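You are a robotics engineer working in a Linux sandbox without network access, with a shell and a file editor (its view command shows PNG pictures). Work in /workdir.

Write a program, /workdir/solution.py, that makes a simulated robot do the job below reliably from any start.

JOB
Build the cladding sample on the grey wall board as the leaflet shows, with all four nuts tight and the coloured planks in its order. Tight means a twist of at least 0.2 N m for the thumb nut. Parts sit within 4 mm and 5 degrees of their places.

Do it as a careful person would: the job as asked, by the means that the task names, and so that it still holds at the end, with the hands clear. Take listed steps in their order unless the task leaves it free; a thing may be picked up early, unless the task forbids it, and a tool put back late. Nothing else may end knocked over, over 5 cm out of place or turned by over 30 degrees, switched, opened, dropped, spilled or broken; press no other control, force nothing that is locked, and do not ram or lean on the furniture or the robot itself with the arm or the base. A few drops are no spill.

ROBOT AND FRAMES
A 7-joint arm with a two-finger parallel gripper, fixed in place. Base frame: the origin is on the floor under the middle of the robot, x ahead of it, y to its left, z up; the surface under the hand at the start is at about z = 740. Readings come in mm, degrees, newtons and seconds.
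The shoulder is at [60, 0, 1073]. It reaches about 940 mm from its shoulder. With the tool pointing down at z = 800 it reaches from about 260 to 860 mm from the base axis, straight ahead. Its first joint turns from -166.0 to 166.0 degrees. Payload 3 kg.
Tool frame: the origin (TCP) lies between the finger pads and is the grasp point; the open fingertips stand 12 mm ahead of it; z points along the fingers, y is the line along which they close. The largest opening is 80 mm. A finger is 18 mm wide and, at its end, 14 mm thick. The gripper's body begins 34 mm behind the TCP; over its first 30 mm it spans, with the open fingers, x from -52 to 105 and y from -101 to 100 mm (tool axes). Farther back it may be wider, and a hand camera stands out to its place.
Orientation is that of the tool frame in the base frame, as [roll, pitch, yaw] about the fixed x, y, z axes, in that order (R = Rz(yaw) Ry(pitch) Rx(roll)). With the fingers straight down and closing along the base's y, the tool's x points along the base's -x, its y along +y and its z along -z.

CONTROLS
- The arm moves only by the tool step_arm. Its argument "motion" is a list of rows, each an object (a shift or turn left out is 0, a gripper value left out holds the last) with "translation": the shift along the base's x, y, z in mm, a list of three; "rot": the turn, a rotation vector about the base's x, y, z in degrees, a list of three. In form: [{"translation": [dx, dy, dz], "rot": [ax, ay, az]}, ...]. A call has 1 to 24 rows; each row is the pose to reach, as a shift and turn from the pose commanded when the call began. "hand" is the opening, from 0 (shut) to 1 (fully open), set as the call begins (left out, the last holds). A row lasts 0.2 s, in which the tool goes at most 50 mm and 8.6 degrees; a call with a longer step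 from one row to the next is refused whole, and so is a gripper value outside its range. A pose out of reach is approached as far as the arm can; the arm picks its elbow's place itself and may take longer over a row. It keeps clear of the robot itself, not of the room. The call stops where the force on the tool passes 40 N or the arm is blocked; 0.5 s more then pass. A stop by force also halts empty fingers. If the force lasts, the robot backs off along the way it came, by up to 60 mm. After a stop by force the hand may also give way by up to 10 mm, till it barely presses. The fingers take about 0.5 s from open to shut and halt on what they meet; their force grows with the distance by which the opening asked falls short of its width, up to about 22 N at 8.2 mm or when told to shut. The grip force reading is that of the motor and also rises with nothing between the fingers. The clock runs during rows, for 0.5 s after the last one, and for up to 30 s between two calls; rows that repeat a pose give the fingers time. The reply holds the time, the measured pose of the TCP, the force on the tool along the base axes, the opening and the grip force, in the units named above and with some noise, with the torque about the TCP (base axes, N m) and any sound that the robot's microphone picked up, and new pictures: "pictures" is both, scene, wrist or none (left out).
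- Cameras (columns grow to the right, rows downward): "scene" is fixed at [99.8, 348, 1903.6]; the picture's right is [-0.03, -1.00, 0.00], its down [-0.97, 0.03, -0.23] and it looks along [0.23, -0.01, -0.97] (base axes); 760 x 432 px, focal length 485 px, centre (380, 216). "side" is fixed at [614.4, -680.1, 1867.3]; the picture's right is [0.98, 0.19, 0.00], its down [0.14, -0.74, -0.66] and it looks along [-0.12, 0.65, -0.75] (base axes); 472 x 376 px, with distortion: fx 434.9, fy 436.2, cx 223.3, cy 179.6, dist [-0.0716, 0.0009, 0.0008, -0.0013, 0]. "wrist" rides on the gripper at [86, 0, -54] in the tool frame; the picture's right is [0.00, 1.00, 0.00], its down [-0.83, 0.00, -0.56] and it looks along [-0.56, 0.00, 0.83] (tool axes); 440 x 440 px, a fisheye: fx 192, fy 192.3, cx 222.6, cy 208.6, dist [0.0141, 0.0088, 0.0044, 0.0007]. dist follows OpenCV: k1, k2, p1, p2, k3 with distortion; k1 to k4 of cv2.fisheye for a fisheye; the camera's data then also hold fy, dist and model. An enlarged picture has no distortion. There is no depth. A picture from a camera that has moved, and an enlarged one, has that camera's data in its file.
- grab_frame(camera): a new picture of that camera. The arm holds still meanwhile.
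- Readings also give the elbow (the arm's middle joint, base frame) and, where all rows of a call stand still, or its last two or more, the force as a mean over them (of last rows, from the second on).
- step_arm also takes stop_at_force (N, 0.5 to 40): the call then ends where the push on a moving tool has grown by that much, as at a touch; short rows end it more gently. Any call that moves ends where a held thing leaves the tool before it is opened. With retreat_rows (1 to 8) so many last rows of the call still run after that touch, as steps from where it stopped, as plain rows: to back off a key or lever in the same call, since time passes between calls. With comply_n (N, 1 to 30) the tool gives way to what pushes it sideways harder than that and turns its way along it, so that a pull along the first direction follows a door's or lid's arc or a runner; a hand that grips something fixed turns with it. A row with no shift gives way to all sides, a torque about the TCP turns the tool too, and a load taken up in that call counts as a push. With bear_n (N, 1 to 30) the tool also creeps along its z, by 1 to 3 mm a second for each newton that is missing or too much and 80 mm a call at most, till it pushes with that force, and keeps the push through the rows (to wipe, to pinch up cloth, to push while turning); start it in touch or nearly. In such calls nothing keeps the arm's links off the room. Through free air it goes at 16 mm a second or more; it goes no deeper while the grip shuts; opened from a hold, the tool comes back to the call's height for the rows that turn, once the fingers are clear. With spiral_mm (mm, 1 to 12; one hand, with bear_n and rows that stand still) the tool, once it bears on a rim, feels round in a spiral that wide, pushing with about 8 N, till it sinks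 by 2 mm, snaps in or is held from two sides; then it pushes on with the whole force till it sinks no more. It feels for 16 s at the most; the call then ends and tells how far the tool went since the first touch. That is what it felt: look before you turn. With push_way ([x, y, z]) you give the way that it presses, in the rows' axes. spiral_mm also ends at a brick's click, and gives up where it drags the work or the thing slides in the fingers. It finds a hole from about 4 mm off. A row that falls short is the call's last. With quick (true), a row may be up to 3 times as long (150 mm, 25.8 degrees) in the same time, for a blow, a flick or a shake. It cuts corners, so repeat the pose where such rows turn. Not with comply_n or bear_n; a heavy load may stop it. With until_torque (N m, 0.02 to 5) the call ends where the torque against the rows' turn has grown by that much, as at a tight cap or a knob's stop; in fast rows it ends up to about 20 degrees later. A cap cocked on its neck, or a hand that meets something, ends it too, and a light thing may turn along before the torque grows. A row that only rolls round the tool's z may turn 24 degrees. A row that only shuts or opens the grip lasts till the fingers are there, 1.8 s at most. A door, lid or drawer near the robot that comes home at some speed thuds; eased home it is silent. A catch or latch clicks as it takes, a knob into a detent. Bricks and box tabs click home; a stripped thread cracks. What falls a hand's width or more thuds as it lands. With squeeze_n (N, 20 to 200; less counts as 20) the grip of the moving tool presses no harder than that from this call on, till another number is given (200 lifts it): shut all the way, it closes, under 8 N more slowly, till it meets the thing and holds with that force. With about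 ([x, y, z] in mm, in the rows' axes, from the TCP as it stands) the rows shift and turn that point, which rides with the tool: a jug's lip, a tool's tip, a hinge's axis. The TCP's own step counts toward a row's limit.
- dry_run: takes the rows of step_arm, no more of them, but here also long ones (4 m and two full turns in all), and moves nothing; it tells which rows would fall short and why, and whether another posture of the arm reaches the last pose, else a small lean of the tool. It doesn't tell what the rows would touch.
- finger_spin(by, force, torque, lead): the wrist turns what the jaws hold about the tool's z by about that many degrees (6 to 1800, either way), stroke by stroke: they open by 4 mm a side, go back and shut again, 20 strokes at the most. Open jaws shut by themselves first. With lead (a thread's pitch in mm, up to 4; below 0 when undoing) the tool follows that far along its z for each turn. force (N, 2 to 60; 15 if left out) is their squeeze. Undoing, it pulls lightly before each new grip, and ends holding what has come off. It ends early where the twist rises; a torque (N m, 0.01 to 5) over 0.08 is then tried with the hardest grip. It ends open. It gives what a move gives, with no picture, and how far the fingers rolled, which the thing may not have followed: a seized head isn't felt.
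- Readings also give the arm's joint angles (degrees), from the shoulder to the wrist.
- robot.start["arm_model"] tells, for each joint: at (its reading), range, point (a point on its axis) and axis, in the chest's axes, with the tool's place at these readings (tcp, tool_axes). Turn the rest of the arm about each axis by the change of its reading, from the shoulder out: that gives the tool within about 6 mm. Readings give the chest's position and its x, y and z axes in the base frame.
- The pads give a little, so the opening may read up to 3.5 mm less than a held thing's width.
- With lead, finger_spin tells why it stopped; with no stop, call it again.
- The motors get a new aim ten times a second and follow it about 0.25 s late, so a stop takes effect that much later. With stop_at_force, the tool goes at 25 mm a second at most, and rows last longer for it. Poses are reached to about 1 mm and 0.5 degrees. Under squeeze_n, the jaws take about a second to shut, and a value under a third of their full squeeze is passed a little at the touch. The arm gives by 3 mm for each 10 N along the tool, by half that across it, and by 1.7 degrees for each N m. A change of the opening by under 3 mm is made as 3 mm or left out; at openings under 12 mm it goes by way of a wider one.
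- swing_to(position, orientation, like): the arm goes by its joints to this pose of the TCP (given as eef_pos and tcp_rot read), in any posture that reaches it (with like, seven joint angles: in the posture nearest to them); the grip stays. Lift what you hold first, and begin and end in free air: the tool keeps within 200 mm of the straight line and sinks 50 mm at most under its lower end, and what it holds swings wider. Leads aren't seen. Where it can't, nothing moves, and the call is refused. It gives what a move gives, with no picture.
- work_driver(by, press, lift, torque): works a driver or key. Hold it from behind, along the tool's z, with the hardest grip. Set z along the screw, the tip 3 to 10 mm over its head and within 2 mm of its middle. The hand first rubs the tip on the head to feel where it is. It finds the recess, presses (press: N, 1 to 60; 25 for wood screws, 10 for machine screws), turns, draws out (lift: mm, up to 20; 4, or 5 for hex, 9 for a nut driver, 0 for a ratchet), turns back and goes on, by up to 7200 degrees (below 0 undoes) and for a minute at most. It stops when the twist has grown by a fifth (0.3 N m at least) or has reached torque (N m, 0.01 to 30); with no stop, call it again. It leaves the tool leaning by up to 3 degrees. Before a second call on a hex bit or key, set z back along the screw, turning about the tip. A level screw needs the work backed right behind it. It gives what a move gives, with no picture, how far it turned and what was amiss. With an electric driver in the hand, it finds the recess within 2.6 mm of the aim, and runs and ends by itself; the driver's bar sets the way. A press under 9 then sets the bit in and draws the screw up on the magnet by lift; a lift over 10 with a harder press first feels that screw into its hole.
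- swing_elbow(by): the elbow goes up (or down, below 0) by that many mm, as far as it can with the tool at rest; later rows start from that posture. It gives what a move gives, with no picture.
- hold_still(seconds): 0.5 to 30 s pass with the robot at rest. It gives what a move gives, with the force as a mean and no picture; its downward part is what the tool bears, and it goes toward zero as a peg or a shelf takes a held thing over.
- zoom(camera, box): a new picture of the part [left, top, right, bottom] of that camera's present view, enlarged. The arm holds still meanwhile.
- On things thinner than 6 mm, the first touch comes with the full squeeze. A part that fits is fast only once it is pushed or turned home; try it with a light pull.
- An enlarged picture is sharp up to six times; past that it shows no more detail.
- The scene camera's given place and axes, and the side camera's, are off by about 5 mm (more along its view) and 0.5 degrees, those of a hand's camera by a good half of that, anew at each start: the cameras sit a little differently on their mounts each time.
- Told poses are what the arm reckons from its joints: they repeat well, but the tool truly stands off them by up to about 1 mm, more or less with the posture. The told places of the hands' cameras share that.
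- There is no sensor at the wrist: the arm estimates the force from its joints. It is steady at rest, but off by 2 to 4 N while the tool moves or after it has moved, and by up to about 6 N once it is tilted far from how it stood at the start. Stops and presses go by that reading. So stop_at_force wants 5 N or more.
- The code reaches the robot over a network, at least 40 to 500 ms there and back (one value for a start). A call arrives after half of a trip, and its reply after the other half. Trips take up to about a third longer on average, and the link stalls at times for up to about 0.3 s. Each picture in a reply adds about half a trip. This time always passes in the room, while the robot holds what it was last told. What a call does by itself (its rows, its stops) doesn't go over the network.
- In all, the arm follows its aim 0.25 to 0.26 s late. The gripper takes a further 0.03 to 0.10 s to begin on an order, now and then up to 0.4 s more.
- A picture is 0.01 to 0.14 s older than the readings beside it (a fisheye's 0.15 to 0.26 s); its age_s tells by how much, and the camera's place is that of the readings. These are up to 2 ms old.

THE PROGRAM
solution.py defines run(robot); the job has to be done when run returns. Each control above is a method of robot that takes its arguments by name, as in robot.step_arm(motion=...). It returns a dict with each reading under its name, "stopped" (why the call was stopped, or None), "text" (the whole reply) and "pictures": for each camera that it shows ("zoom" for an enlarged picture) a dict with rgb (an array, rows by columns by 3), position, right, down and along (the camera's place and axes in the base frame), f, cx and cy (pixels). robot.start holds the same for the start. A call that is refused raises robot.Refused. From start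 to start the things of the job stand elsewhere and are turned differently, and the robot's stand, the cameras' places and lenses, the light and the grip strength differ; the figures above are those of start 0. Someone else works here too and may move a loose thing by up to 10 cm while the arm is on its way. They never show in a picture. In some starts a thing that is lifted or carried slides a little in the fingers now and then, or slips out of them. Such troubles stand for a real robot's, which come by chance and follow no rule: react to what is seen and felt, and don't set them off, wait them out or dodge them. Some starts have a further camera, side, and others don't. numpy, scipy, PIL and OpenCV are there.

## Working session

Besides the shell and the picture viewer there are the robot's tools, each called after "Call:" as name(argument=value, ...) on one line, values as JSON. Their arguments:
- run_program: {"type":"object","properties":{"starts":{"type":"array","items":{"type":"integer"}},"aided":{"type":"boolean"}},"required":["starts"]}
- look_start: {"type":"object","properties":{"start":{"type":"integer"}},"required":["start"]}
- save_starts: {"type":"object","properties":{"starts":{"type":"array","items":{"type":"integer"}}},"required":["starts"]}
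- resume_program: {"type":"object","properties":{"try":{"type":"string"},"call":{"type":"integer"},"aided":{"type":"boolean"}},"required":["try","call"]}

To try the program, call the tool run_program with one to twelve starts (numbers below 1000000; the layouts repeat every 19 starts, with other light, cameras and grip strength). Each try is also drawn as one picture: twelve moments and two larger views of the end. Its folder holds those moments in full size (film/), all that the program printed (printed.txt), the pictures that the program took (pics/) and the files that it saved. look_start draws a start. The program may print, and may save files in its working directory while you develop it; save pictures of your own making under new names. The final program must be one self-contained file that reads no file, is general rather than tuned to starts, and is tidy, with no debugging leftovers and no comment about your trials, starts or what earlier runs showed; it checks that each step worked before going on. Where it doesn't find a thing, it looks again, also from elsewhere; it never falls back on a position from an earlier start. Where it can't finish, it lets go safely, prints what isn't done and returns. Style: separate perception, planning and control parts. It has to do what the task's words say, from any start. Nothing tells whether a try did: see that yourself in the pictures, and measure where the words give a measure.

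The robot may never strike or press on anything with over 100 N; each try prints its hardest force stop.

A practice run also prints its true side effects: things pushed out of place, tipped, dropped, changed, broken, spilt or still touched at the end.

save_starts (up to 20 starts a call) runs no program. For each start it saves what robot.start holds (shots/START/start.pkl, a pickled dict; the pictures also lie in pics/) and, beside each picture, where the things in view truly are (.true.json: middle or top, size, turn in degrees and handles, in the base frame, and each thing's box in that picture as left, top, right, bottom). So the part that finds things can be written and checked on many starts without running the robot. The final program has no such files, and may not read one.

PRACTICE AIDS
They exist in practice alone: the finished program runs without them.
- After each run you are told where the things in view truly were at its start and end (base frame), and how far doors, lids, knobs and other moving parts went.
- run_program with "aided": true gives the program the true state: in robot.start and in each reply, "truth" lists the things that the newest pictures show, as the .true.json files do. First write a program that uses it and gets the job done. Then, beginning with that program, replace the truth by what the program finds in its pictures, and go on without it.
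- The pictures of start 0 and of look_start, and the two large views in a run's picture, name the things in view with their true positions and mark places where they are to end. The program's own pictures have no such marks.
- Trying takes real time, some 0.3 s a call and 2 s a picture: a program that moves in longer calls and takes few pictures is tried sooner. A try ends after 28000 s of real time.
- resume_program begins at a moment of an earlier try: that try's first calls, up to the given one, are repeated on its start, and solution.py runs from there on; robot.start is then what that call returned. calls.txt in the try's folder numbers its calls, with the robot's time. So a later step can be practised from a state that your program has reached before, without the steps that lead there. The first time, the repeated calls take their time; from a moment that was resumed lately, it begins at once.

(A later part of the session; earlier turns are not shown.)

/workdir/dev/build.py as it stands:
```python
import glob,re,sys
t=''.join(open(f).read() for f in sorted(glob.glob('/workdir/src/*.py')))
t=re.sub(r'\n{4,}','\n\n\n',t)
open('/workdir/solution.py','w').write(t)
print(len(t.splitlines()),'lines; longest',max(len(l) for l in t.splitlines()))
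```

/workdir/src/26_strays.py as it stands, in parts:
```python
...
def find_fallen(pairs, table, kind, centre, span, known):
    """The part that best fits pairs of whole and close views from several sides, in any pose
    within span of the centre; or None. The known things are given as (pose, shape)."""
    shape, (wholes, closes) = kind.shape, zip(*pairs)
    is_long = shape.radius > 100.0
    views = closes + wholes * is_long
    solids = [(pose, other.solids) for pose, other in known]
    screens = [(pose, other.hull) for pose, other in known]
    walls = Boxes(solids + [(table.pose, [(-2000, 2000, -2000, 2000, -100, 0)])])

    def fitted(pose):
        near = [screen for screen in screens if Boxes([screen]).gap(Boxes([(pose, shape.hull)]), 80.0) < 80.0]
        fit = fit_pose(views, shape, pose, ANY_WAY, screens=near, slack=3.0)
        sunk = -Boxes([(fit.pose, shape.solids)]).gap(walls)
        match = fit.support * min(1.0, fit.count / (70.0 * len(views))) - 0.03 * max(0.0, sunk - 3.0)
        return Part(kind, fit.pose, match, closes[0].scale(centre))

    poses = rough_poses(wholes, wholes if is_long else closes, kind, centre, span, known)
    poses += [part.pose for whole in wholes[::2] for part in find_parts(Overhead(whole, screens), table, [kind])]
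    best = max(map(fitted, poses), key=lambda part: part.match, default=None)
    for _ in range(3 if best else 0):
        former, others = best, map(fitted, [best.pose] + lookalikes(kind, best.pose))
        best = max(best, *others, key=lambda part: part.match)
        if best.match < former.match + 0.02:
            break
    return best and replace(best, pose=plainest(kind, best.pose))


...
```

```bash
cd /workdir && sed -i 's/    views = closes + wholes \* is_long/    views = closes + wholes if is_long else closes/' src/26_strays.py && python3 dev/build.py && cat src/00_head.py src/10_shapes.py
```

```text
2875 lines; longest 115
"""Builds the cladding sample on the wall board in the order of the leaflet.

Lengths are in mm, angles in degrees, and poses are 4 x 4 matrices in the base frame.
The parts of this file: geometry, shapes, perception, planning, control, and the job itself.
"""
import contextlib
import copy
import functools
import itertools
from collections import namedtuple
from dataclasses import dataclass, field, replace
from functools import cached_property

import cv2
import numpy as np
from scipy import ndimage
from scipy.optimize import least_squares
from scipy.spatial import ConvexHull
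from scipy.spatial.transform import Rotation


# ======================================================================================
# Geometry
# ======================================================================================

ALONG, ACROSS, UP = np.eye(3)


def turn(axis, angle):
    """Pose of a pure turn about the axis 'x', 'y' or 'z'."""
    c, s = np.cos(np.radians(angle)), np.sin(np.radians(angle))
    i, j = {'x': (1, 2), 'y': (2, 0), 'z': (0, 1)}[axis]
    pose = np.eye(4)
    pose[i, i], pose[i, j], pose[j, i], pose[j, j] = c, -s, s, c
    return pose


def shift(x=0.0, y=0.0, z=0.0):
    pose = np.eye(4)
    pose[:3, 3] = x, y, z
    return pose


def flat(x, y, z, yaw):
    return shift(x, y, z) @ turn('z', yaw)


def nudge(values):
    """Pose of a shift and a rotation vector."""
    pose = shift(*values[:3])
    pose[:3, :3] = Rotation.from_rotvec(values[3:], degrees=True).as_matrix()
    return pose


def inverse(pose):
    result = np.eye(4)
    result[:3, :3] = pose[:3, :3].T
    result[:3, 3] = -pose[:3, :3].T @ pose[:3, 3]
    return result


def transform(pose, points):
    return np.asarray(points, float) @ pose[:3, :3].T + pose[:3, 3]


def about(point, motion):
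    """The motion, made about this point in place of the origin."""
    return shift(*point) @ motion @ shift(*-np.asarray(point))


def moved_to(pose, position):
    result = pose.copy()
    result[:3, 3] = position
    return result


def rotation_between(first, second):
    """Rotation vector, in base axes, that takes the first pose's axes to the second's."""
    return Rotation.from_matrix(second[:3, :3] @ first[:3, :3].T).as_rotvec(degrees=True)


def distance(first, second):
    return float(np.linalg.norm(first[:3, 3] - second[:3, 3]))


def angle_between(first, second):
    return float(np.linalg.norm(rotation_between(first, second)))


def bearing(vector):
    return np.degrees(np.arctan2(vector[..., 1], vector[..., 0]))


def direction(angle):
    return np.array([np.cos(np.radians(angle)), np.sin(np.radians(angle)), 0.0])


def wrap(angle, middle=0.0):
    return (angle - middle + 180.0) % 360.0 - 180.0 + middle


def unit(vectors):
    return vectors / np.maximum(np.linalg.norm(vectors, axis=-1, keepdims=True), 1e-9)


def turn_between(first, second):
    """The least turn that takes one direction to another."""
    axis = np.cross(first, second)
    angle = np.degrees(np.arctan2(np.linalg.norm(axis), first @ second))
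    return nudge([0, 0, 0, *angle * unit(axis + (1e-6, 0, 0))])


def sphere(count):
    """Directions spread evenly, from straight up to straight down."""
    heights = 1.0 - (2.0 * np.arange(count) + 1.0) / count
    return np.array([np.sqrt(1.0 - z * z) * direction(137.508 * i) + z * UP
                     for i, z in enumerate(heights)])


def tool_pose(position, yaw, tilt=0.0):
    """Fingers down, the camera looking toward the yaw; a positive tilt raises the camera."""
    return flat(*position, yaw) @ turn('y', 180.0 + tilt)


def tool_yaw(pose):
    return bearing(pose[..., :3, 1]) - 90.0


def block_corners(block):
    return np.array(list(itertools.product(block[0:2], block[2:4], block[4:6])), float)


class Boxes:
    """The blocks (x0, x1, y0, y1, z0, z1) of several things, given as (pose, blocks) pairs."""

    def __init__(self, placed):
        placed = list(placed)
        self.owners = np.repeat(np.arange(len(placed)), [len(blocks) for _, blocks in placed])
        poses = np.array([pose for pose, _ in placed]).reshape(-1, 4, 4)[self.owners]
        blocks = np.vstack([np.zeros((0, 6))] + [blocks for _, blocks in placed])
        self.axes = poses[:, :3, :3]
        self.halves = (blocks[:, 1::2] - blocks[:, 0::2]) / 2
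        middles = blocks[:, 0::2] + self.halves
        self.centres = poses[:, :3, 3] + np.einsum('nij,nj->ni', self.axes, middles)
        self.extents = np.einsum('nij,nj->ni', np.abs(self.axes), self.halves)

    def gap(self, other, enough=30.0):
        """The smallest gap to the other boxes, by separating axes; negative if they overlap."""
        apart = np.abs(self.centres[:, None] - other.centres) - self.extents[:, None] - other.extents
        i, j = np.nonzero(apart.max(2) < enough)
        if not len(i):
            return enough
        mine, theirs = self.axes[i].transpose(0, 2, 1), other.axes[j].transpose(0, 2, 1)
        crossed = np.cross(mine[:, :, None], theirs[:, None, :]).reshape(-1, 9, 3)
        parallel = np.linalg.norm(crossed, axis=2, keepdims=True) < 0.01
        axes = np.concatenate([mine, theirs, np.where(parallel, UP, unit(crossed))], axis=1)
        gaps = (np.abs(axes @ (self.centres[i] - other.centres[j])[:, :, None])
                - np.abs(axes @ self.axes[i]) @ self.halves[i][:, :, None]
                - np.abs(axes @ other.axes[j]) @ other.halves[j][:, :, None])
        return float(min(gaps.max(1).min(), enough))

# ======================================================================================
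# Shapes of the kit's parts and of the hand
# ======================================================================================


class Shape:
    """A part made of blocks (x0, x1, y0, y1, z0, z1) with rounded edges, upright posts
    (x, y, radius, z0, z1, chamfer) and bores (x, y, radius, z0, z1). The hull is the set of
    blocks that stands for it in collision checks."""

    def __init__(self, blocks=(), posts=(), bores=(), hull=None, rounding=0.0, spacing=2.0):
        self.blocks = np.array(blocks, float).reshape(-1, 6)
        self.posts, self.bores = list(posts), list(bores)
        around_posts = [(x - r, x + r, y - r, y + r, z0, z1) for x, y, r, z0, z1, _ in posts]
        pieces = np.array(list(blocks) + around_posts, float)
        self.mass_centre = np.average((pieces[:, 0::2] + pieces[:, 1::2]) / 2, axis=0,
                                      weights=np.prod(pieces[:, 1::2] - pieces[:, 0::2], axis=1))
        self.hull = pieces if hull is None else np.array(hull, float)
        self.solids = self.blocks if len(self.blocks) else self.hull
        self.corners = np.vstack([block_corners(block) for block in self.hull])
        self.middle = (self.corners.min(0) + self.corners.max(0)) / 2
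        self.radius = np.linalg.norm(self.corners - self.middle, axis=1).max()
        self.rounding, self.spacing = rounding, spacing

    def stray(self, first, second):
        """How far its farthest corner lies apart in two poses."""
        apart = transform(first, self.corners) - transform(second, self.corners)
        return float(np.linalg.norm(apart, axis=1).max())

    @cached_property
    def skin(self):
        """The points on which it can come to rest."""
        points = np.vstack([self._fixed_edges[0], *map(block_corners, self.blocks)])
        return points[ConvexHull(points).vertices]

    def fills(self, points, grow=0.0):
        """Which points lie in the shape, taken without its bores and hollows."""
        if len(self.blocks):
            return blocks_hold(self.hull, points, grow)
        return np.any([(np.linalg.norm(points[:, :2] - (x, y), axis=1) < radius + grow)
                       & (points[:, 2] > z0 - grow) & (points[:, 2] <= z1 + grow)
                       for x, y, radius, z0, z1, _ in self.posts], axis=0)

    @cached_property
    def _fixed_edges(self):
        """Points on the creases and rims: place, tangent, and the normals of the two faces
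        that meet there (zero where the edge is not rounded)."""
        rows = []
        quadrants = np.array([(-1, -1), (-1, 1), (1, -1), (1, 1)])
        for block, axis in itertools.product(self.blocks, range(3)):
            low, high = block[0::2], block[1::2]
            count = int((high[axis] - low[axis]) / self.spacing)
            along, one, other = np.roll(np.eye(3), -axis, axis=0)
            steps = low[axis] + (high[axis] - low[axis]) * (np.arange(count) + 0.5) / max(count, 1)
            for a, b in itertools.product((low, high), repeat=2):
                line = steps[:, None] * along + a * one + b * other
                filled = np.array([blocks_hold(self.blocks, line + 0.2 * (i * one + j * other))
                                   for i, j in quadrants]).T
                for point, around in zip(line, filled):
                    if around.sum() % 2:
                        i, j = -quadrants[around.argmax()] * (around.sum() == 1)
                        rows.append((point, along, i * one, j * other))
        rims = [(x, y, r, z) for x, y, r, z0, z1 in self.bores for z in (z0, z1)]
        for x, y, r, z0, z1, chamfer in self.posts:
            rims += [(x, y, r, z0), (x, y, r - chamfer, z1)]
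        for x, y, radius, z in rims:
            count = max(10, int(4 * np.pi * radius / self.spacing))
            for out in (direction(360.0 * i / count) for i in range(count)):
                rows.append(((x, y, z) + radius * out, np.cross(UP, out), 0 * UP, 0 * UP))
        rows = np.array(rows)
        _, first = np.unique(np.round(rows[:, 0], 1), axis=0, return_index=True)
        return rows[np.sort(first)].transpose(1, 0, 2)

    def outline(self, eye):
        """The edge points that an eye (in the part's frame) sees, with their tangents."""
        points, tangents, one, other = self._fixed_edges
        a, b = (((eye - points) * normal).sum(1, keepdims=True) for normal in (one, other))
        facing = unit(np.where(a * b > 0, one + other, np.abs(b) * one + np.abs(a) * other))
        points, tangents = [points], [tangents]
        inward = [self.rounding * (facing - one - other)]
        for x, y, radius, z0, z1, chamfer in self.posts:
            toward = eye - (x, y, eye[2])
            spread = np.degrees(np.arccos(min(1.0, radius / max(np.linalg.norm(toward), 1e-6))))
            heights = np.arange(z0 + 1.0, z1 - 0.9 - 1.5 * chamfer, self.spacing / 2)
            for side in (-spread, spread):
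                foot = (x, y, 0.0) + radius * direction(bearing(toward) + side)
                points.append(foot + heights[:, None] * UP)
                tangents.append(np.tile(UP, (len(heights), 1)))
                inward.append(np.zeros((len(heights), 3)))
        points, tangents, inward = np.vstack(points), np.vstack(tangents), np.vstack(inward)
        seen = ~self.hides(points, eye)
        return (points + inward)[seen], tangents[seen]

    def hides(self, points, eye):
        hidden = blocks_hide(self.blocks, points, eye)
        ray = eye - points
        rise = np.where(np.abs(ray[:, 2]) < 1e-6, 1e-6, ray[:, 2])
        for x, y, radius, z0, z1, chamfer in self.posts:
            faces = np.array([[z0 + 0.1], [z1 - 0.1 - 1.5 * chamfer]])
            ends = np.clip((faces - points[:, 2]) / rise, 0.0, 1.0)
            offset = points[:, :2] - (x, y)
            nearest = -(offset * ray[:, :2]).sum(1) / np.maximum((ray[:, :2] ** 2).sum(1), 1e-9)
            nearest = np.clip(nearest, ends.min(0), ends.max(0))
            miss = np.linalg.norm(offset + nearest[:, None] * ray[:, :2], axis=1)
            hidden |= (ends[0] != ends[1]) & (miss < radius - 0.1)
        return hidden


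class Group:
    """Shapes, given as (pose, shape) pairs, that move as one and hide each other."""

    def __init__(self, members):
        self.members = list(members)
        self.corners = np.vstack([transform(pose, shape.corners) for pose, shape in self.members])
        self.middle = self.corners.mean(0)
        self.radius = np.linalg.norm(self.corners - self.middle, axis=1).max()

    def outline(self, eye):
        all_points, all_tangents = [], []
        for index, (pose, shape) in enumerate(self.members):
            points, tangents = shape.outline(transform(inverse(pose), eye))
            points, tangents = transform(pose, points), tangents @ pose[:3, :3].T
            for other_pose, other in self.members[:index] + self.members[index + 1:]:
                back = inverse(other_pose)
                seen = ~other.hides(transform(back, points), transform(back, eye))
                points, tangents = points[seen], tangents[seen]
            all_points.append(points)
            all_tangents.append(tangents)
        return np.vstack(all_points), np.vstack(all_tangents)


def blocks_hold(blocks, points, grow=0.0):
    points = points[:, None, :]
    return ((points > blocks[:, 0::2] - grow) & (points < blocks[:, 1::2] + grow)).all(2).any(1)


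def blocks_hide(blocks, points, eye, grow=-0.05):
    """Which of the points an eye cannot see for the blocks."""
    ray = (eye - points)[:, None, :]
    ray = np.where(np.abs(ray) < 1e-6, 1e-6, ray)
    low = (blocks[:, 0::2] - grow - points[:, None, :]) / ray
    high = (blocks[:, 1::2] + grow - points[:, None, :]) / ray
    enter = np.maximum(np.minimum(low, high).max(2), 0.0)
    leave = np.minimum(np.maximum(low, high).min(2), 1.0)
    return (enter < leave).any(1)


def _notched(length, notches, width):
    """The stretches of an edge of this length that lie between its notches."""
    cuts = sorted(side * x + half for x in notches for side in (-1, 1)
                  for half in (-width / 2, width / 2))
    cuts = [-length / 2] + cuts + [length / 2]
    return list(zip(cuts[0::2], cuts[1::2]))


@functools.cache
def _slab(width):
    return Shape(blocks=[(-130, 130, -width / 2, width / 2, 0, 40)],
                 bores=[(i * 55, 0, 4, 0, 40) for i in (-1, 1)])


def shape_in_grip(held, opening):
    """The soft slab is squeezed to the fingers' opening all along its length."""
    squeezed = held.kind is SLABS and abs(held.pose[1, 1]) > 0.9
    return _slab(round(2 * opening) / 2) if squeezed else held.kind.shape


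TABLE_Z = 740.0
FULL_OPENING, FINGER_TIP = 80.0, 12.0
CORNERS = [(-1, 1), (1, 1), (-1, -1), (1, -1)]
STUD_X, STUD_Y, STUD_HEIGHT, STUD_PITCH = 90.0, 98.0, 24.0, 1.25
BOARD_THICKNESS = 20.0
BRACKET_PIN = (0.0, -30.5, 40.0)
PLANK_PLACES = (-99.0, -33.0, 33.0, 99.0)

# The board's frame lies in its top face; every other part's lies under its middle.
BOARD = Shape(
    blocks=[(-150, 150, -125, 125, -BOARD_THICKNESS, 0)],
    posts=[(i * STUD_X, j * STUD_Y, 4, 0, STUD_HEIGHT, 1.2) for i, j in CORNERS]
    + [(i * STUD_X, j * 73, 3, 0, 17, 1.0) for i, j in CORNERS]
    + [(i * 55, 0, 3, 0, 34, 1.0) for i in (-1, 1)],
    rounding=1.0)
PAD = Shape(
    blocks=[(-20, 20, -29, 29, 0, 10)],
    bores=[(0, 9, 4.4, 0, 10), (0, -16, 3.5, 0, 10)],
    rounding=0.8)
BRACKET = Shape(
    blocks=[(-20, 20, -15.5, 42.5, 0, 4), (-20, 20, -19.5, -15.5, 0, 40),
            (-20, 20, -42.5, -19.5, 36, 40)],
    posts=[(0, -30.5, 3, 40, 49, 1.0)],
    bores=[(0, 22.5, 4.3, 0, 4), (0, -2.5, 3.3, 0, 4)],
    rounding=0.8)
NUT = Shape(
    posts=[(0, 0, 8, 0, 6, 0), (0, 0, 13.5, 6, 17, 0)],
    bores=[(0, 0, 4.3, 0, 17)],
    hull=[(-13, 13, -13, 13, 0, 17)])
SLAB = _slab(52.0)
RAIL = Shape(
    blocks=[(-140, 140, -11, 11, 0, 3)]
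    + [(-140, 140, y, y + 3, 3, 14) for y in (-11, 8)]
    + [(x0, x1, y, y + 3, 14, 24) for y in (-11, 8)
       for x0, x1 in _notched(280, (10.5, 55.5, 76.5, 121.5), 5.4)],
    bores=[(i * 90, 0, 4, 0, 3) for i in (-1, 1)],
    hull=[(-140, 140, -11, 11, 0, 24)])
PLANK = Shape(
    blocks=[(-75, 75, -24, 24, 17, 20)]
    + [(-75, 75, y, y + 3, 4, 17) for y in (-24, 21)]
    + [(x0, x1, y, y + 3, 0, 4) for y in (-24, 21) for x0, x1 in _notched(150, (45,), 26)],
    hull=[(-75, 75, -24, 24, 0, 20)])

# The leaflet's frame lies under the middle of its lower edge, with y up the leaning sheet.
LEAFLET = Shape(blocks=[(-213, 213, 0, 305, -2, 0)], hull=[(-216, 216, -3, 310, -260, 2)],
                spacing=4.0)
LEAFLET_LEAN = turn('x', 60.0)
DRAWING_MIDDLE, DRAWING_HALF = np.array([153.0, 67.0, 0.0]), np.array([45.5, 38.0, 0.0])


@dataclass(eq=False)
class Kind:
    """A kind of part. It looks the same in so many turns about its z, and also upside down if it
    is two-faced. On its way down it meets its pins or notches at the entry height over its seat.
    A pinch is a point of the upright part for the fingertips, the bearing along which they close,
    the width there, and how much worse it is than the best pinch. The holds serve when it lies
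    any other way: a point, the closing line and the width. A press is a point on which the fingers
    can bear to drag it. On a soft part they close only by its give; on others they are told to shut."""

    name: str
    shape: Shape
    paint: str
    count: int = 1
    turns: int = 2
    two_faced: bool = False
    entry: float = 0.0
    pinches: tuple = ()
    holds: tuple = ()
    presses: tuple = ()
    give: float = 0.0


def _pinches_along(offsets, height, width):
    return [((side * x, 0, height), 90, width, 2.0 * x / offsets[-1])
            for x in offsets for side in ((-1, 1) if x else (1,))]


def _holds(line, width, xs, ys, zs):
    return [(point, line, width) for point in itertools.product(xs, ys, zs)]


WALL_BOARD = Kind('wall board', BOARD, 'grey')
PADS = Kind(
    'pad', PAD, 'blue', count=4, turns=1, two_faced=True, entry=24.0,
    pinches=[((0, 0, 9), 0, 40, 0.0), ((0, -14, 9), 0, 40, 0.5), ((0, 14, 9), 0, 40, 0.5),
             ((0, 0, 9), 90, 58, 0.7), ((0, 0, 12), 0, 40, 1.5)],
    holds=_holds(ALONG, 40, [0], [0, -20, 20], [5, 9]) + _holds(ACROSS, 58, [0, -13, 13], [0], [5, 9])
    + _holds(UP, 10, [0, -13, 13], [0, -21, 21], [5]),
    presses=list(itertools.product((-7, 0, 7), (-15, 0, 15), (10,))))
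BRACKETS = Kind(
    'bracket', BRACKET, 'grey', count=4, turns=1, entry=14.0,
    pinches=[((0, -19, 28), 0, 40, 0.0), ((0, -31, 37), 0, 40, 2.0)]
    + [((0, -30.5, 48), yaw, 6, 6.0) for yaw in range(0, 180, 15)],
    holds=_holds(ALONG, 40, [0], [-17.5], [6, 20, 32]) + _holds(ALONG, 40, [0], [-31], [38])
    + _holds(ALONG, 40, [0], [0, 17, 33], [2]) + _holds(ACROSS, 4, [-13, 13], [-17.5], [15, 20, 25])
    + _holds(ACROSS, 62, [-12, 0, 12], [11.5], [2]) + _holds(ACROSS, 27, [-12, 0, 12], [-29], [38])
    + _holds(UP, 4, [-12, 12], [12, 33], [2]),
    presses=list(itertools.product((-7, 0, 7), (12, 22, 32), (4,))))
NUTS = Kind(
    'thumb nut', NUT, 'brass', count=4, turns=12,
    pinches=[((0, 0, 15), yaw, 27, 0.0) for yaw in range(0, 180, 30)],
    holds=[((0, 0, 11.5), direction(yaw), 27) for yaw in range(0, 180, 15)] + [((0, 0, 8.5), UP, 17)],
    presses=[(0, 0, 17)])
SLABS = Kind(
    'slab', SLAB, 'yellow', two_faced=True, entry=34.0, give=7.0,
    pinches=_pinches_along((0, 25, 60, 100), 28, 52),
    holds=_holds(ACROSS, 52, [0, -30, 30, -85, 85], [0], [26])
    + _holds(UP, 40, [0, -30, 30, -85, 85], [-8, 8], [20]),
    presses=list(itertools.product((-85, -25, 25, 85), (-13, 0, 13), (40,))))
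RAILS = Kind(
    'rail', RAIL, 'grey', count=2, entry=9.0,
    pinches=_pinches_along((0, 33, 66, 105, 128), 17, 22),
    holds=_holds(ACROSS, 22, [0, -33, 33, -66, 66, -100, 100], [0], [10, 16])
    + _holds(UP, 24, [0, -33, 33, -66, 66, -100, 100], [-3, 3], [12]))
PLANKS = [Kind(
    f'{paint} plank', PLANK, paint, entry=14.0,
    pinches=_pinches_along((0, 20, 45, 62), 17, 48),
    holds=_holds(ACROSS, 48, [0, -25, 25, -62, 62], [0], [8, 15])
    + _holds(UP, 20, [0, -20, 20, -66, 66], [-15, 15], [10]),
    presses=list(itertools.product((-50, -25, 0, 25, 50), (-8, 0, 8), (20,))))
    for paint in ('white', 'green', 'red', 'black')]
KIT = [SLABS, *PLANKS, RAILS, BRACKETS, PADS, NUTS]


@dataclass(eq=False)
class Part:
    """A part at a pose, with how well it matched and the pixels per mm it was seen at."""

    kind: Kind
    pose: np.ndarray
    match: float = 1.0
    detail: float = 0.0

    @property
    def solid(self):
        return self.pose, self.kind.shape.hull

    @property
    def middle(self):
        return transform(self.pose, self.kind.shape.middle)

    @property
    def is_upright(self):
        return self.pose[2, 2] > 0.9999

    @property
    def stands(self):
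        """Whether it is upright on the table, as the parts are laid out."""
        return self.is_upright and abs(self.pose[2, 3] - TABLE_Z) < 0.1

    def overlaps(self, other):
        return Boxes([self.solid]).gap(Boxes([other.solid])) < -2.0


def finger_blocks(opening):
    """The two fingers in the tool frame, as steps that thicken toward the hand."""
    steps = [(9.0, 14.0, -4, FINGER_TIP), (9.5, 16.5, -10, -4), (10.0, 20.0, -17, -10),
             (10.5, 26.5, -34, -17)]
    half = opening / 2
    return np.array([(-x, x, *sorted((side * half, side * (half + thickness))), z0, z1)
                     for side in (-1, 1) for x, thickness, z0, z1 in steps])


class FingerMarks:
    """The crisp edges of the two black finger pads, in the tool frame."""

    middle = np.zeros(3)

    def __init__(self, opening):
        lines = [((8.3, 2.0, 10.1), (8.3, 8.5, 10.1)), ((8.3, 9.5, -4.0), (8.3, 9.5, 8.6)),
                 ((-8.3, 2.0, -5.5), (-8.3, 7.0, -5.5)), ((-7.3, 8.05, -5.5), (5.3, 8.05, -5.5))]
        lines = np.array(lines) + (0, opening / 2, 0)
        lines = np.vstack([lines, lines * (1, -1, 1)])
        self.points = np.vstack([np.linspace(start, end, 10) for start, end in lines])
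        self.tangents = np.repeat(unit(lines[:, 1] - lines[:, 0]), 10, axis=0)

    def outline(self, eye):
        return self.points, self.tangents


PALM = np.array([(-22, 22, -102, 102, -42, -34), (-32, 32, -103, 103, -100, -42)], float)
HAND_BODY = np.vstack([PALM, (-58, 108, -60, 60, -110, -41), (-60, 60, -60, 60, -290, -100)])
```

```bash
cd /workdir && cat src/28_bench.py src/30_paths.py
```

```text
# ======================================================================================
# Perception: what is known about the bench
# ======================================================================================


@dataclass
class Bench:
    """The table and what is on it. The poses of fitted parts are in the board's frame. Mislaid
    parts lie somewhere near their poses; vanished ones were last seen at theirs."""

    table: Table
    board: np.ndarray = None
    leaflet: np.ndarray = None
    loose: list = field(default_factory=list)
    fitted: list = field(default_factory=list)
    mislaid: list = field(default_factory=list)
    vanished: list = field(default_factory=list)

    @property
    def hub(self):
        """A point over the table with room all round, where the arm is at ease."""
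        return SHOULDER + 450.0 * direction(bearing(self.table.pose[:3, 3] - SHOULDER))

    def footprints(self):
        foot = self.leaflet @ inverse(LEAFLET_LEAN) @ shift(y=50.0)
        return [Table(self.board, BOARD.blocks[0, [1, 3]]), Table(foot, np.array([210.0, 50.0]))]

    def assembly(self):
        return Group([(np.eye(4), BOARD)] + [(part.pose, part.kind.shape) for part in self.fitted])

    def fitted_solids(self):
        return [(self.board @ part.pose, part.kind.shape.hull) for part in self.fitted]

    def things(self):
        """All that is known to be on the table, as (pose, shape)."""
        return ([(self.board, BOARD), (self.leaflet, LEAFLET)]
                + [(self.board @ part.pose, part.kind.shape) for part in self.fitted]
                + [(part.pose, part.kind.shape) for part in self.loose])

    def fallen(self):
        return sorted((part for part in self.loose if not part.stands), key=lambda part: -part.middle[2])

    def screens(self):
        """What hides the table from view."""
        fixed = [(self.board, BOARD.blocks), (self.leaflet, LEAFLET.hull)]
        return [solid for solid in fixed if solid[0] is not None] + self.fitted_solids()

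    def obstacles(self, without=()):
        """All that is in the hand's way. The tops of table and board count as a little lower
        than they are, for the fingers must come close to them."""
        x, y = self.table.half
        walls = {(-1, 0): (-x - 200, -x + 8, -y - 900, y), (1, 0): (x - 8, x + 200, -y - 900, y),
                 (0, 1): (-x - 900, x + 900, y - 8, y + 200)}
        room = [(-x, x, -y, y, -200, -3)] + [(*walls[side], -200, 1200) for side in self.table.walls]
        placed = [(self.table.pose, np.array(room, float))]
        if self.board is not None:
            placed.append((self.board, np.vstack([BOARD.hull[0] - (0, 0, 0, 0, 0, 3), BOARD.hull[1:]])))
        if self.leaflet is not None:
            placed.append((self.leaflet, LEAFLET.hull + (-6, 6, 0, 6, 0, 3)))
        return Boxes(placed + self.fitted_solids()
                     + [part.solid for part in self.loose if part not in without])

    def of_kind(self, kind):
        return [part for part in self.loose if part.kind is kind]

    def unfitted(self, kind):
        return kind.count - sum(part.kind is kind for part in self.fitted)

    def missing(self):
        return [kind for kind in KIT if len(self.of_kind(kind)) < self.unfitted(kind)]

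    def forget(self, part):
        self.loose.remove(part)
        self.vanished.append(part)

    def mislay(self, part):
        """Ceases to count on a part that is posed in the board's frame."""
        self.fitted = [other for other in self.fitted if other is not part]
        self.mislaid.append(Part(part.kind, self.board @ part.pose))

    def take_in(self, view):
        """Brings the parts that stand on the table up to date with a whole wrist picture."""
        overhead = Overhead(view, self.screens() + [part.solid for part in self.fallen()])
        for part in [part for part in self.loose if part.stands and _shows_gone(overhead, part)]:
            self.forget(part)
        seen = find_parts(overhead, self.table, [kind for kind in KIT if self.unfitted(kind)])
        for part in seen:
            rivals = [other for other in self.loose if other.stands and part.overlaps(other)]
            if all(_outranks(overhead, part, rival) for rival in rivals):
                self.loose = [other for other in self.loose if other not in rivals] + [part]
        for kind in KIT:
            ranked = sorted(self.of_kind(kind), key=lambda part: (part.stands, -part.match - 0.2 * (part in seen)))
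            self.loose = [part for part in self.loose if part not in ranked[self.unfitted(kind):]]


def _body_points(part):
    stencil = upright_stencil(part.kind)
    return transform(part.pose @ inverse(stencil.rest), stencil.inside)


def _shows_gone(overhead, part):
    return overhead.is_near(part.middle) and overhead.share('table', _body_points(part)) > 0.45


def _outranks(overhead, part, rival):
    """Whether a new sighting is to replace an older one at the same place."""
    if overhead.share('table', _body_points(rival)) > overhead.share('table', _body_points(part)) + 0.08:
        return True
    return part.match * part.detail ** 0.5 > 0.85 * rival.match * rival.detail ** 0.5


# ======================================================================================
# Planning: reach, clearance and routes
# ======================================================================================

SHOULDER = np.array([60.0, 0.0, 1073.0])
UPPER_ARM, FOREARM, FOREARM_KINK, WRIST_OFFSET, HAND_LENGTH = 326.6, 392.8, 12.1, 88.0, 207.0
TWIST_MIDDLE = 45.0
TURN_PER_ROW = 8.0
HIGHEST = 1080.0
ROOMY = 12.0


def _dot(first, second):
    return (first * second).sum(1, keepdims=True)


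def _across(vectors, axes):
    return unit(vectors - _dot(vectors, axes) * axes)


def strain(poses):
    """For each tool pose, how near it takes the arm, with its elbow up, to a limit: 0 is easy,
    and above 1 is out of bounds. A nearly straight wrist cannot lean the tool sideways."""
    poses = np.reshape(poses, (-1, 4, 4))
    fingers, camera = poses[:, :3, 2], poses[:, :3, 0]
    flange = poses[:, :3, 3] - HAND_LENGTH * fingers - SHOULDER
    wrist = flange
    for _ in range(4):
        span = np.linalg.norm(wrist, axis=1, keepdims=True)
        ahead, above = unit(wrist), _across(UP[None], unit(wrist))
        cosine = (span ** 2 + FOREARM ** 2 - UPPER_ARM ** 2) / (2 * span * FOREARM)
        forearm_dip = np.degrees(np.arccos(np.clip(cosine, -1, 1))) + FOREARM_KINK
        tool_dip = np.degrees(np.arctan2(-_dot(fingers, above), _dot(fingers, ahead)))
        dip = np.radians(np.minimum(forearm_dip, tool_dip - 20.0))
        inward = -_across(np.cos(dip) * ahead - np.sin(dip) * above, fingers)
        wrist = flange + WRIST_OFFSET * inward
    bend = tool_dip - forearm_dip
    lean = np.degrees(np.arcsin(np.abs(_dot(fingers, np.cross(ahead, above)))))
    twist = np.degrees(np.arctan2(_dot(np.cross(camera, inward), fingers), _dot(inward, camera)))
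    radius = np.linalg.norm(poses[:, :2, 3] - SHOULDER[:2], axis=1, keepdims=True)
    wound = np.maximum(np.abs(wrap(twist - TWIST_MIDDLE)), np.abs(twist_of(poses) - TWIST_MIDDLE)[:, None])
    return np.max([0.0 * span, (span - 675.0) / 39.0, (300.0 - radius) / 55.0, -bend / 20.0,
                   (lean - 3.0) / (1.3 * np.maximum(bend, 0.0) + 5.0), (wound - 115.0) / 38.0], axis=0)[:, 0]


def twist_of(pose):
    """How far the hand is turned from looking straight away from the robot."""
    return wrap(tool_yaw(pose) - bearing(pose[..., :3, 3] - SHOULDER), TWIST_MIDDLE)


def between(start, end, step):
    """Poses on a straight line, turning the way round that the wrist's range allows."""
    yaws = [bearing(pose[:3, 3] - SHOULDER) + twist_of(pose) for pose in (start, end)]
    leans = [turn('z', -yaw) @ pose for yaw, pose in zip(yaws, (start, end))]
    lean = rotation_between(*leans)
    angle = np.hypot(yaws[1] - yaws[0], np.linalg.norm(lean))
    count = int(max(1, np.ceil(distance(start, end) / step), np.ceil(angle / TURN_PER_ROW)))
    poses = []
    for part in np.arange(1, count + 1) / count:
        yaw = yaws[0] + part * (yaws[1] - yaws[0])
        axes = turn('z', yaw) @ nudge([0, 0, 0, *(part * lean)]) @ leans[0]
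        poses.append(moved_to(axes, start[:3, 3] + part * (end[:3, 3] - start[:3, 3])))
    return poses


def nearest_on_path(path, pose):
    """The pose on the path that comes nearest to the given one."""
    options = []
    for start, end in zip(path, path[1:]):
        leg = np.r_[end[:3, 3] - start[:3, 3], rotation_between(start, end)]
        gone = np.r_[pose[:3, 3] - start[:3, 3], rotation_between(start, pose)]
        part = np.clip(gone @ leg / max(leg @ leg, 1e-9), 0.0, 1.0)
        axes = nudge([0, 0, 0, *(part * leg[3:])]) @ start
        options.append((np.linalg.norm(gone - part * leg),
                        moved_to(axes, start[:3, 3] + part * leg[:3])))
    return min(options, key=lambda option: option[0])[1]


def raised(pose, height):
    return shift(z=height) @ pose


@dataclass
class Hand:
    """The hand at some opening, with the part that it holds (posed in the tool frame)."""

    opening: float
    held: Part = None

    @cached_property
    def blocks(self):
        return np.vstack([HAND_BODY, finger_blocks(self.opening)])

    def boxes(self, poses):
        placed = [(pose, self.blocks) for pose in poses]
        if self.held:
            placed += [(pose @ self.held.pose, self.held.kind.shape.hull) for pose in poses]
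        return Boxes(placed)

    def lowest(self, poses):
        """The height of the empty hand's lowest point at each pose."""
        corners = np.vstack([block_corners(block) for block in self.blocks])
        return (poses[..., 2, :3] @ corners.T).min(-1) + poses[..., 2, 3]

    def gap(self, poses, obstacles):
        return self.boxes(poses).gap(obstacles, ROOMY)


def clear_above(pose, hand, obstacles, least):
    """The lowest pose, at least so far above the given one, that has room all round."""
    poses = [raised(pose, least + more) for more in range(0, 61, 10)]
    return max(poses, key=lambda option: min(hand.gap([option], obstacles), ROOMY - 2.0))


def _drawn_toward(pose, hub, most):
    offset = (hub - pose[:3, 3]) * (1, 1, 0)
    return shift(*unit(offset) * min(most, np.linalg.norm(offset))) @ pose


def _eased(pose, height, hub, pull):
    """The pose at this height, drawn toward the hub, and upright if drawn at all."""
    position = _drawn_toward(raised(pose, height - pose[2, 3]), hub, pull)[:3, 3]
    return tool_pose(position, tool_yaw(pose)) if pull else moved_to(pose, position)


def plan_route(start, goal, hand, obstacles, hub):
    """The corners of a low way between two tool poses that keeps clear, or None."""
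    needed = min(hand.gap([start, goal], obstacles), ROOMY) - 1.0
    allowed = max(1.0, strain([start, goal]).max() + 0.05)
    pulls = itertools.product((0, 130, 260, 600), repeat=2)
    detours = sorted(itertools.product((0, 15, 30, 50, 80, 120, 170, 230), pulls),
                     key=lambda detour: detour[0] + 0.15 * sum(detour[1]))
    routes = [[start, goal]]
    for rise, (out, back) in detours:
        height = min(max(start[2, 3], goal[2, 3]) + rise, HIGHEST + 10.0)
        stops = (start, 0), (start, out), (goal, back), (goal, 0)
        routes.append([start] + [_eased(pose, height, hub, pull) for pose, pull in stops] + [goal])
    for corners in routes:
        poses = [pose for a, b in zip(corners, corners[1:]) for pose in between(a, b, 22.0)]
        if strain(poses).max() <= allowed and hand.gap(poses, obstacles) >= needed:
            return [b for a, b in zip(corners, corners[1:])
                    if distance(a, b) + angle_between(a, b) > 0.01] or [goal]
    return None


def vantage(pose, hand, obstacles, hub):
    """The pose itself, or the nearest toward the hub that the hand can take at ease."""
    poses = [_drawn_toward(pose, hub, pull) for pull in range(0, 700, 20)]
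    return next((option for option, load in zip(poses, strain(poses))
                 if load < 0.7 and hand.gap([option], obstacles) >= ROOMY), poses[-1])
```

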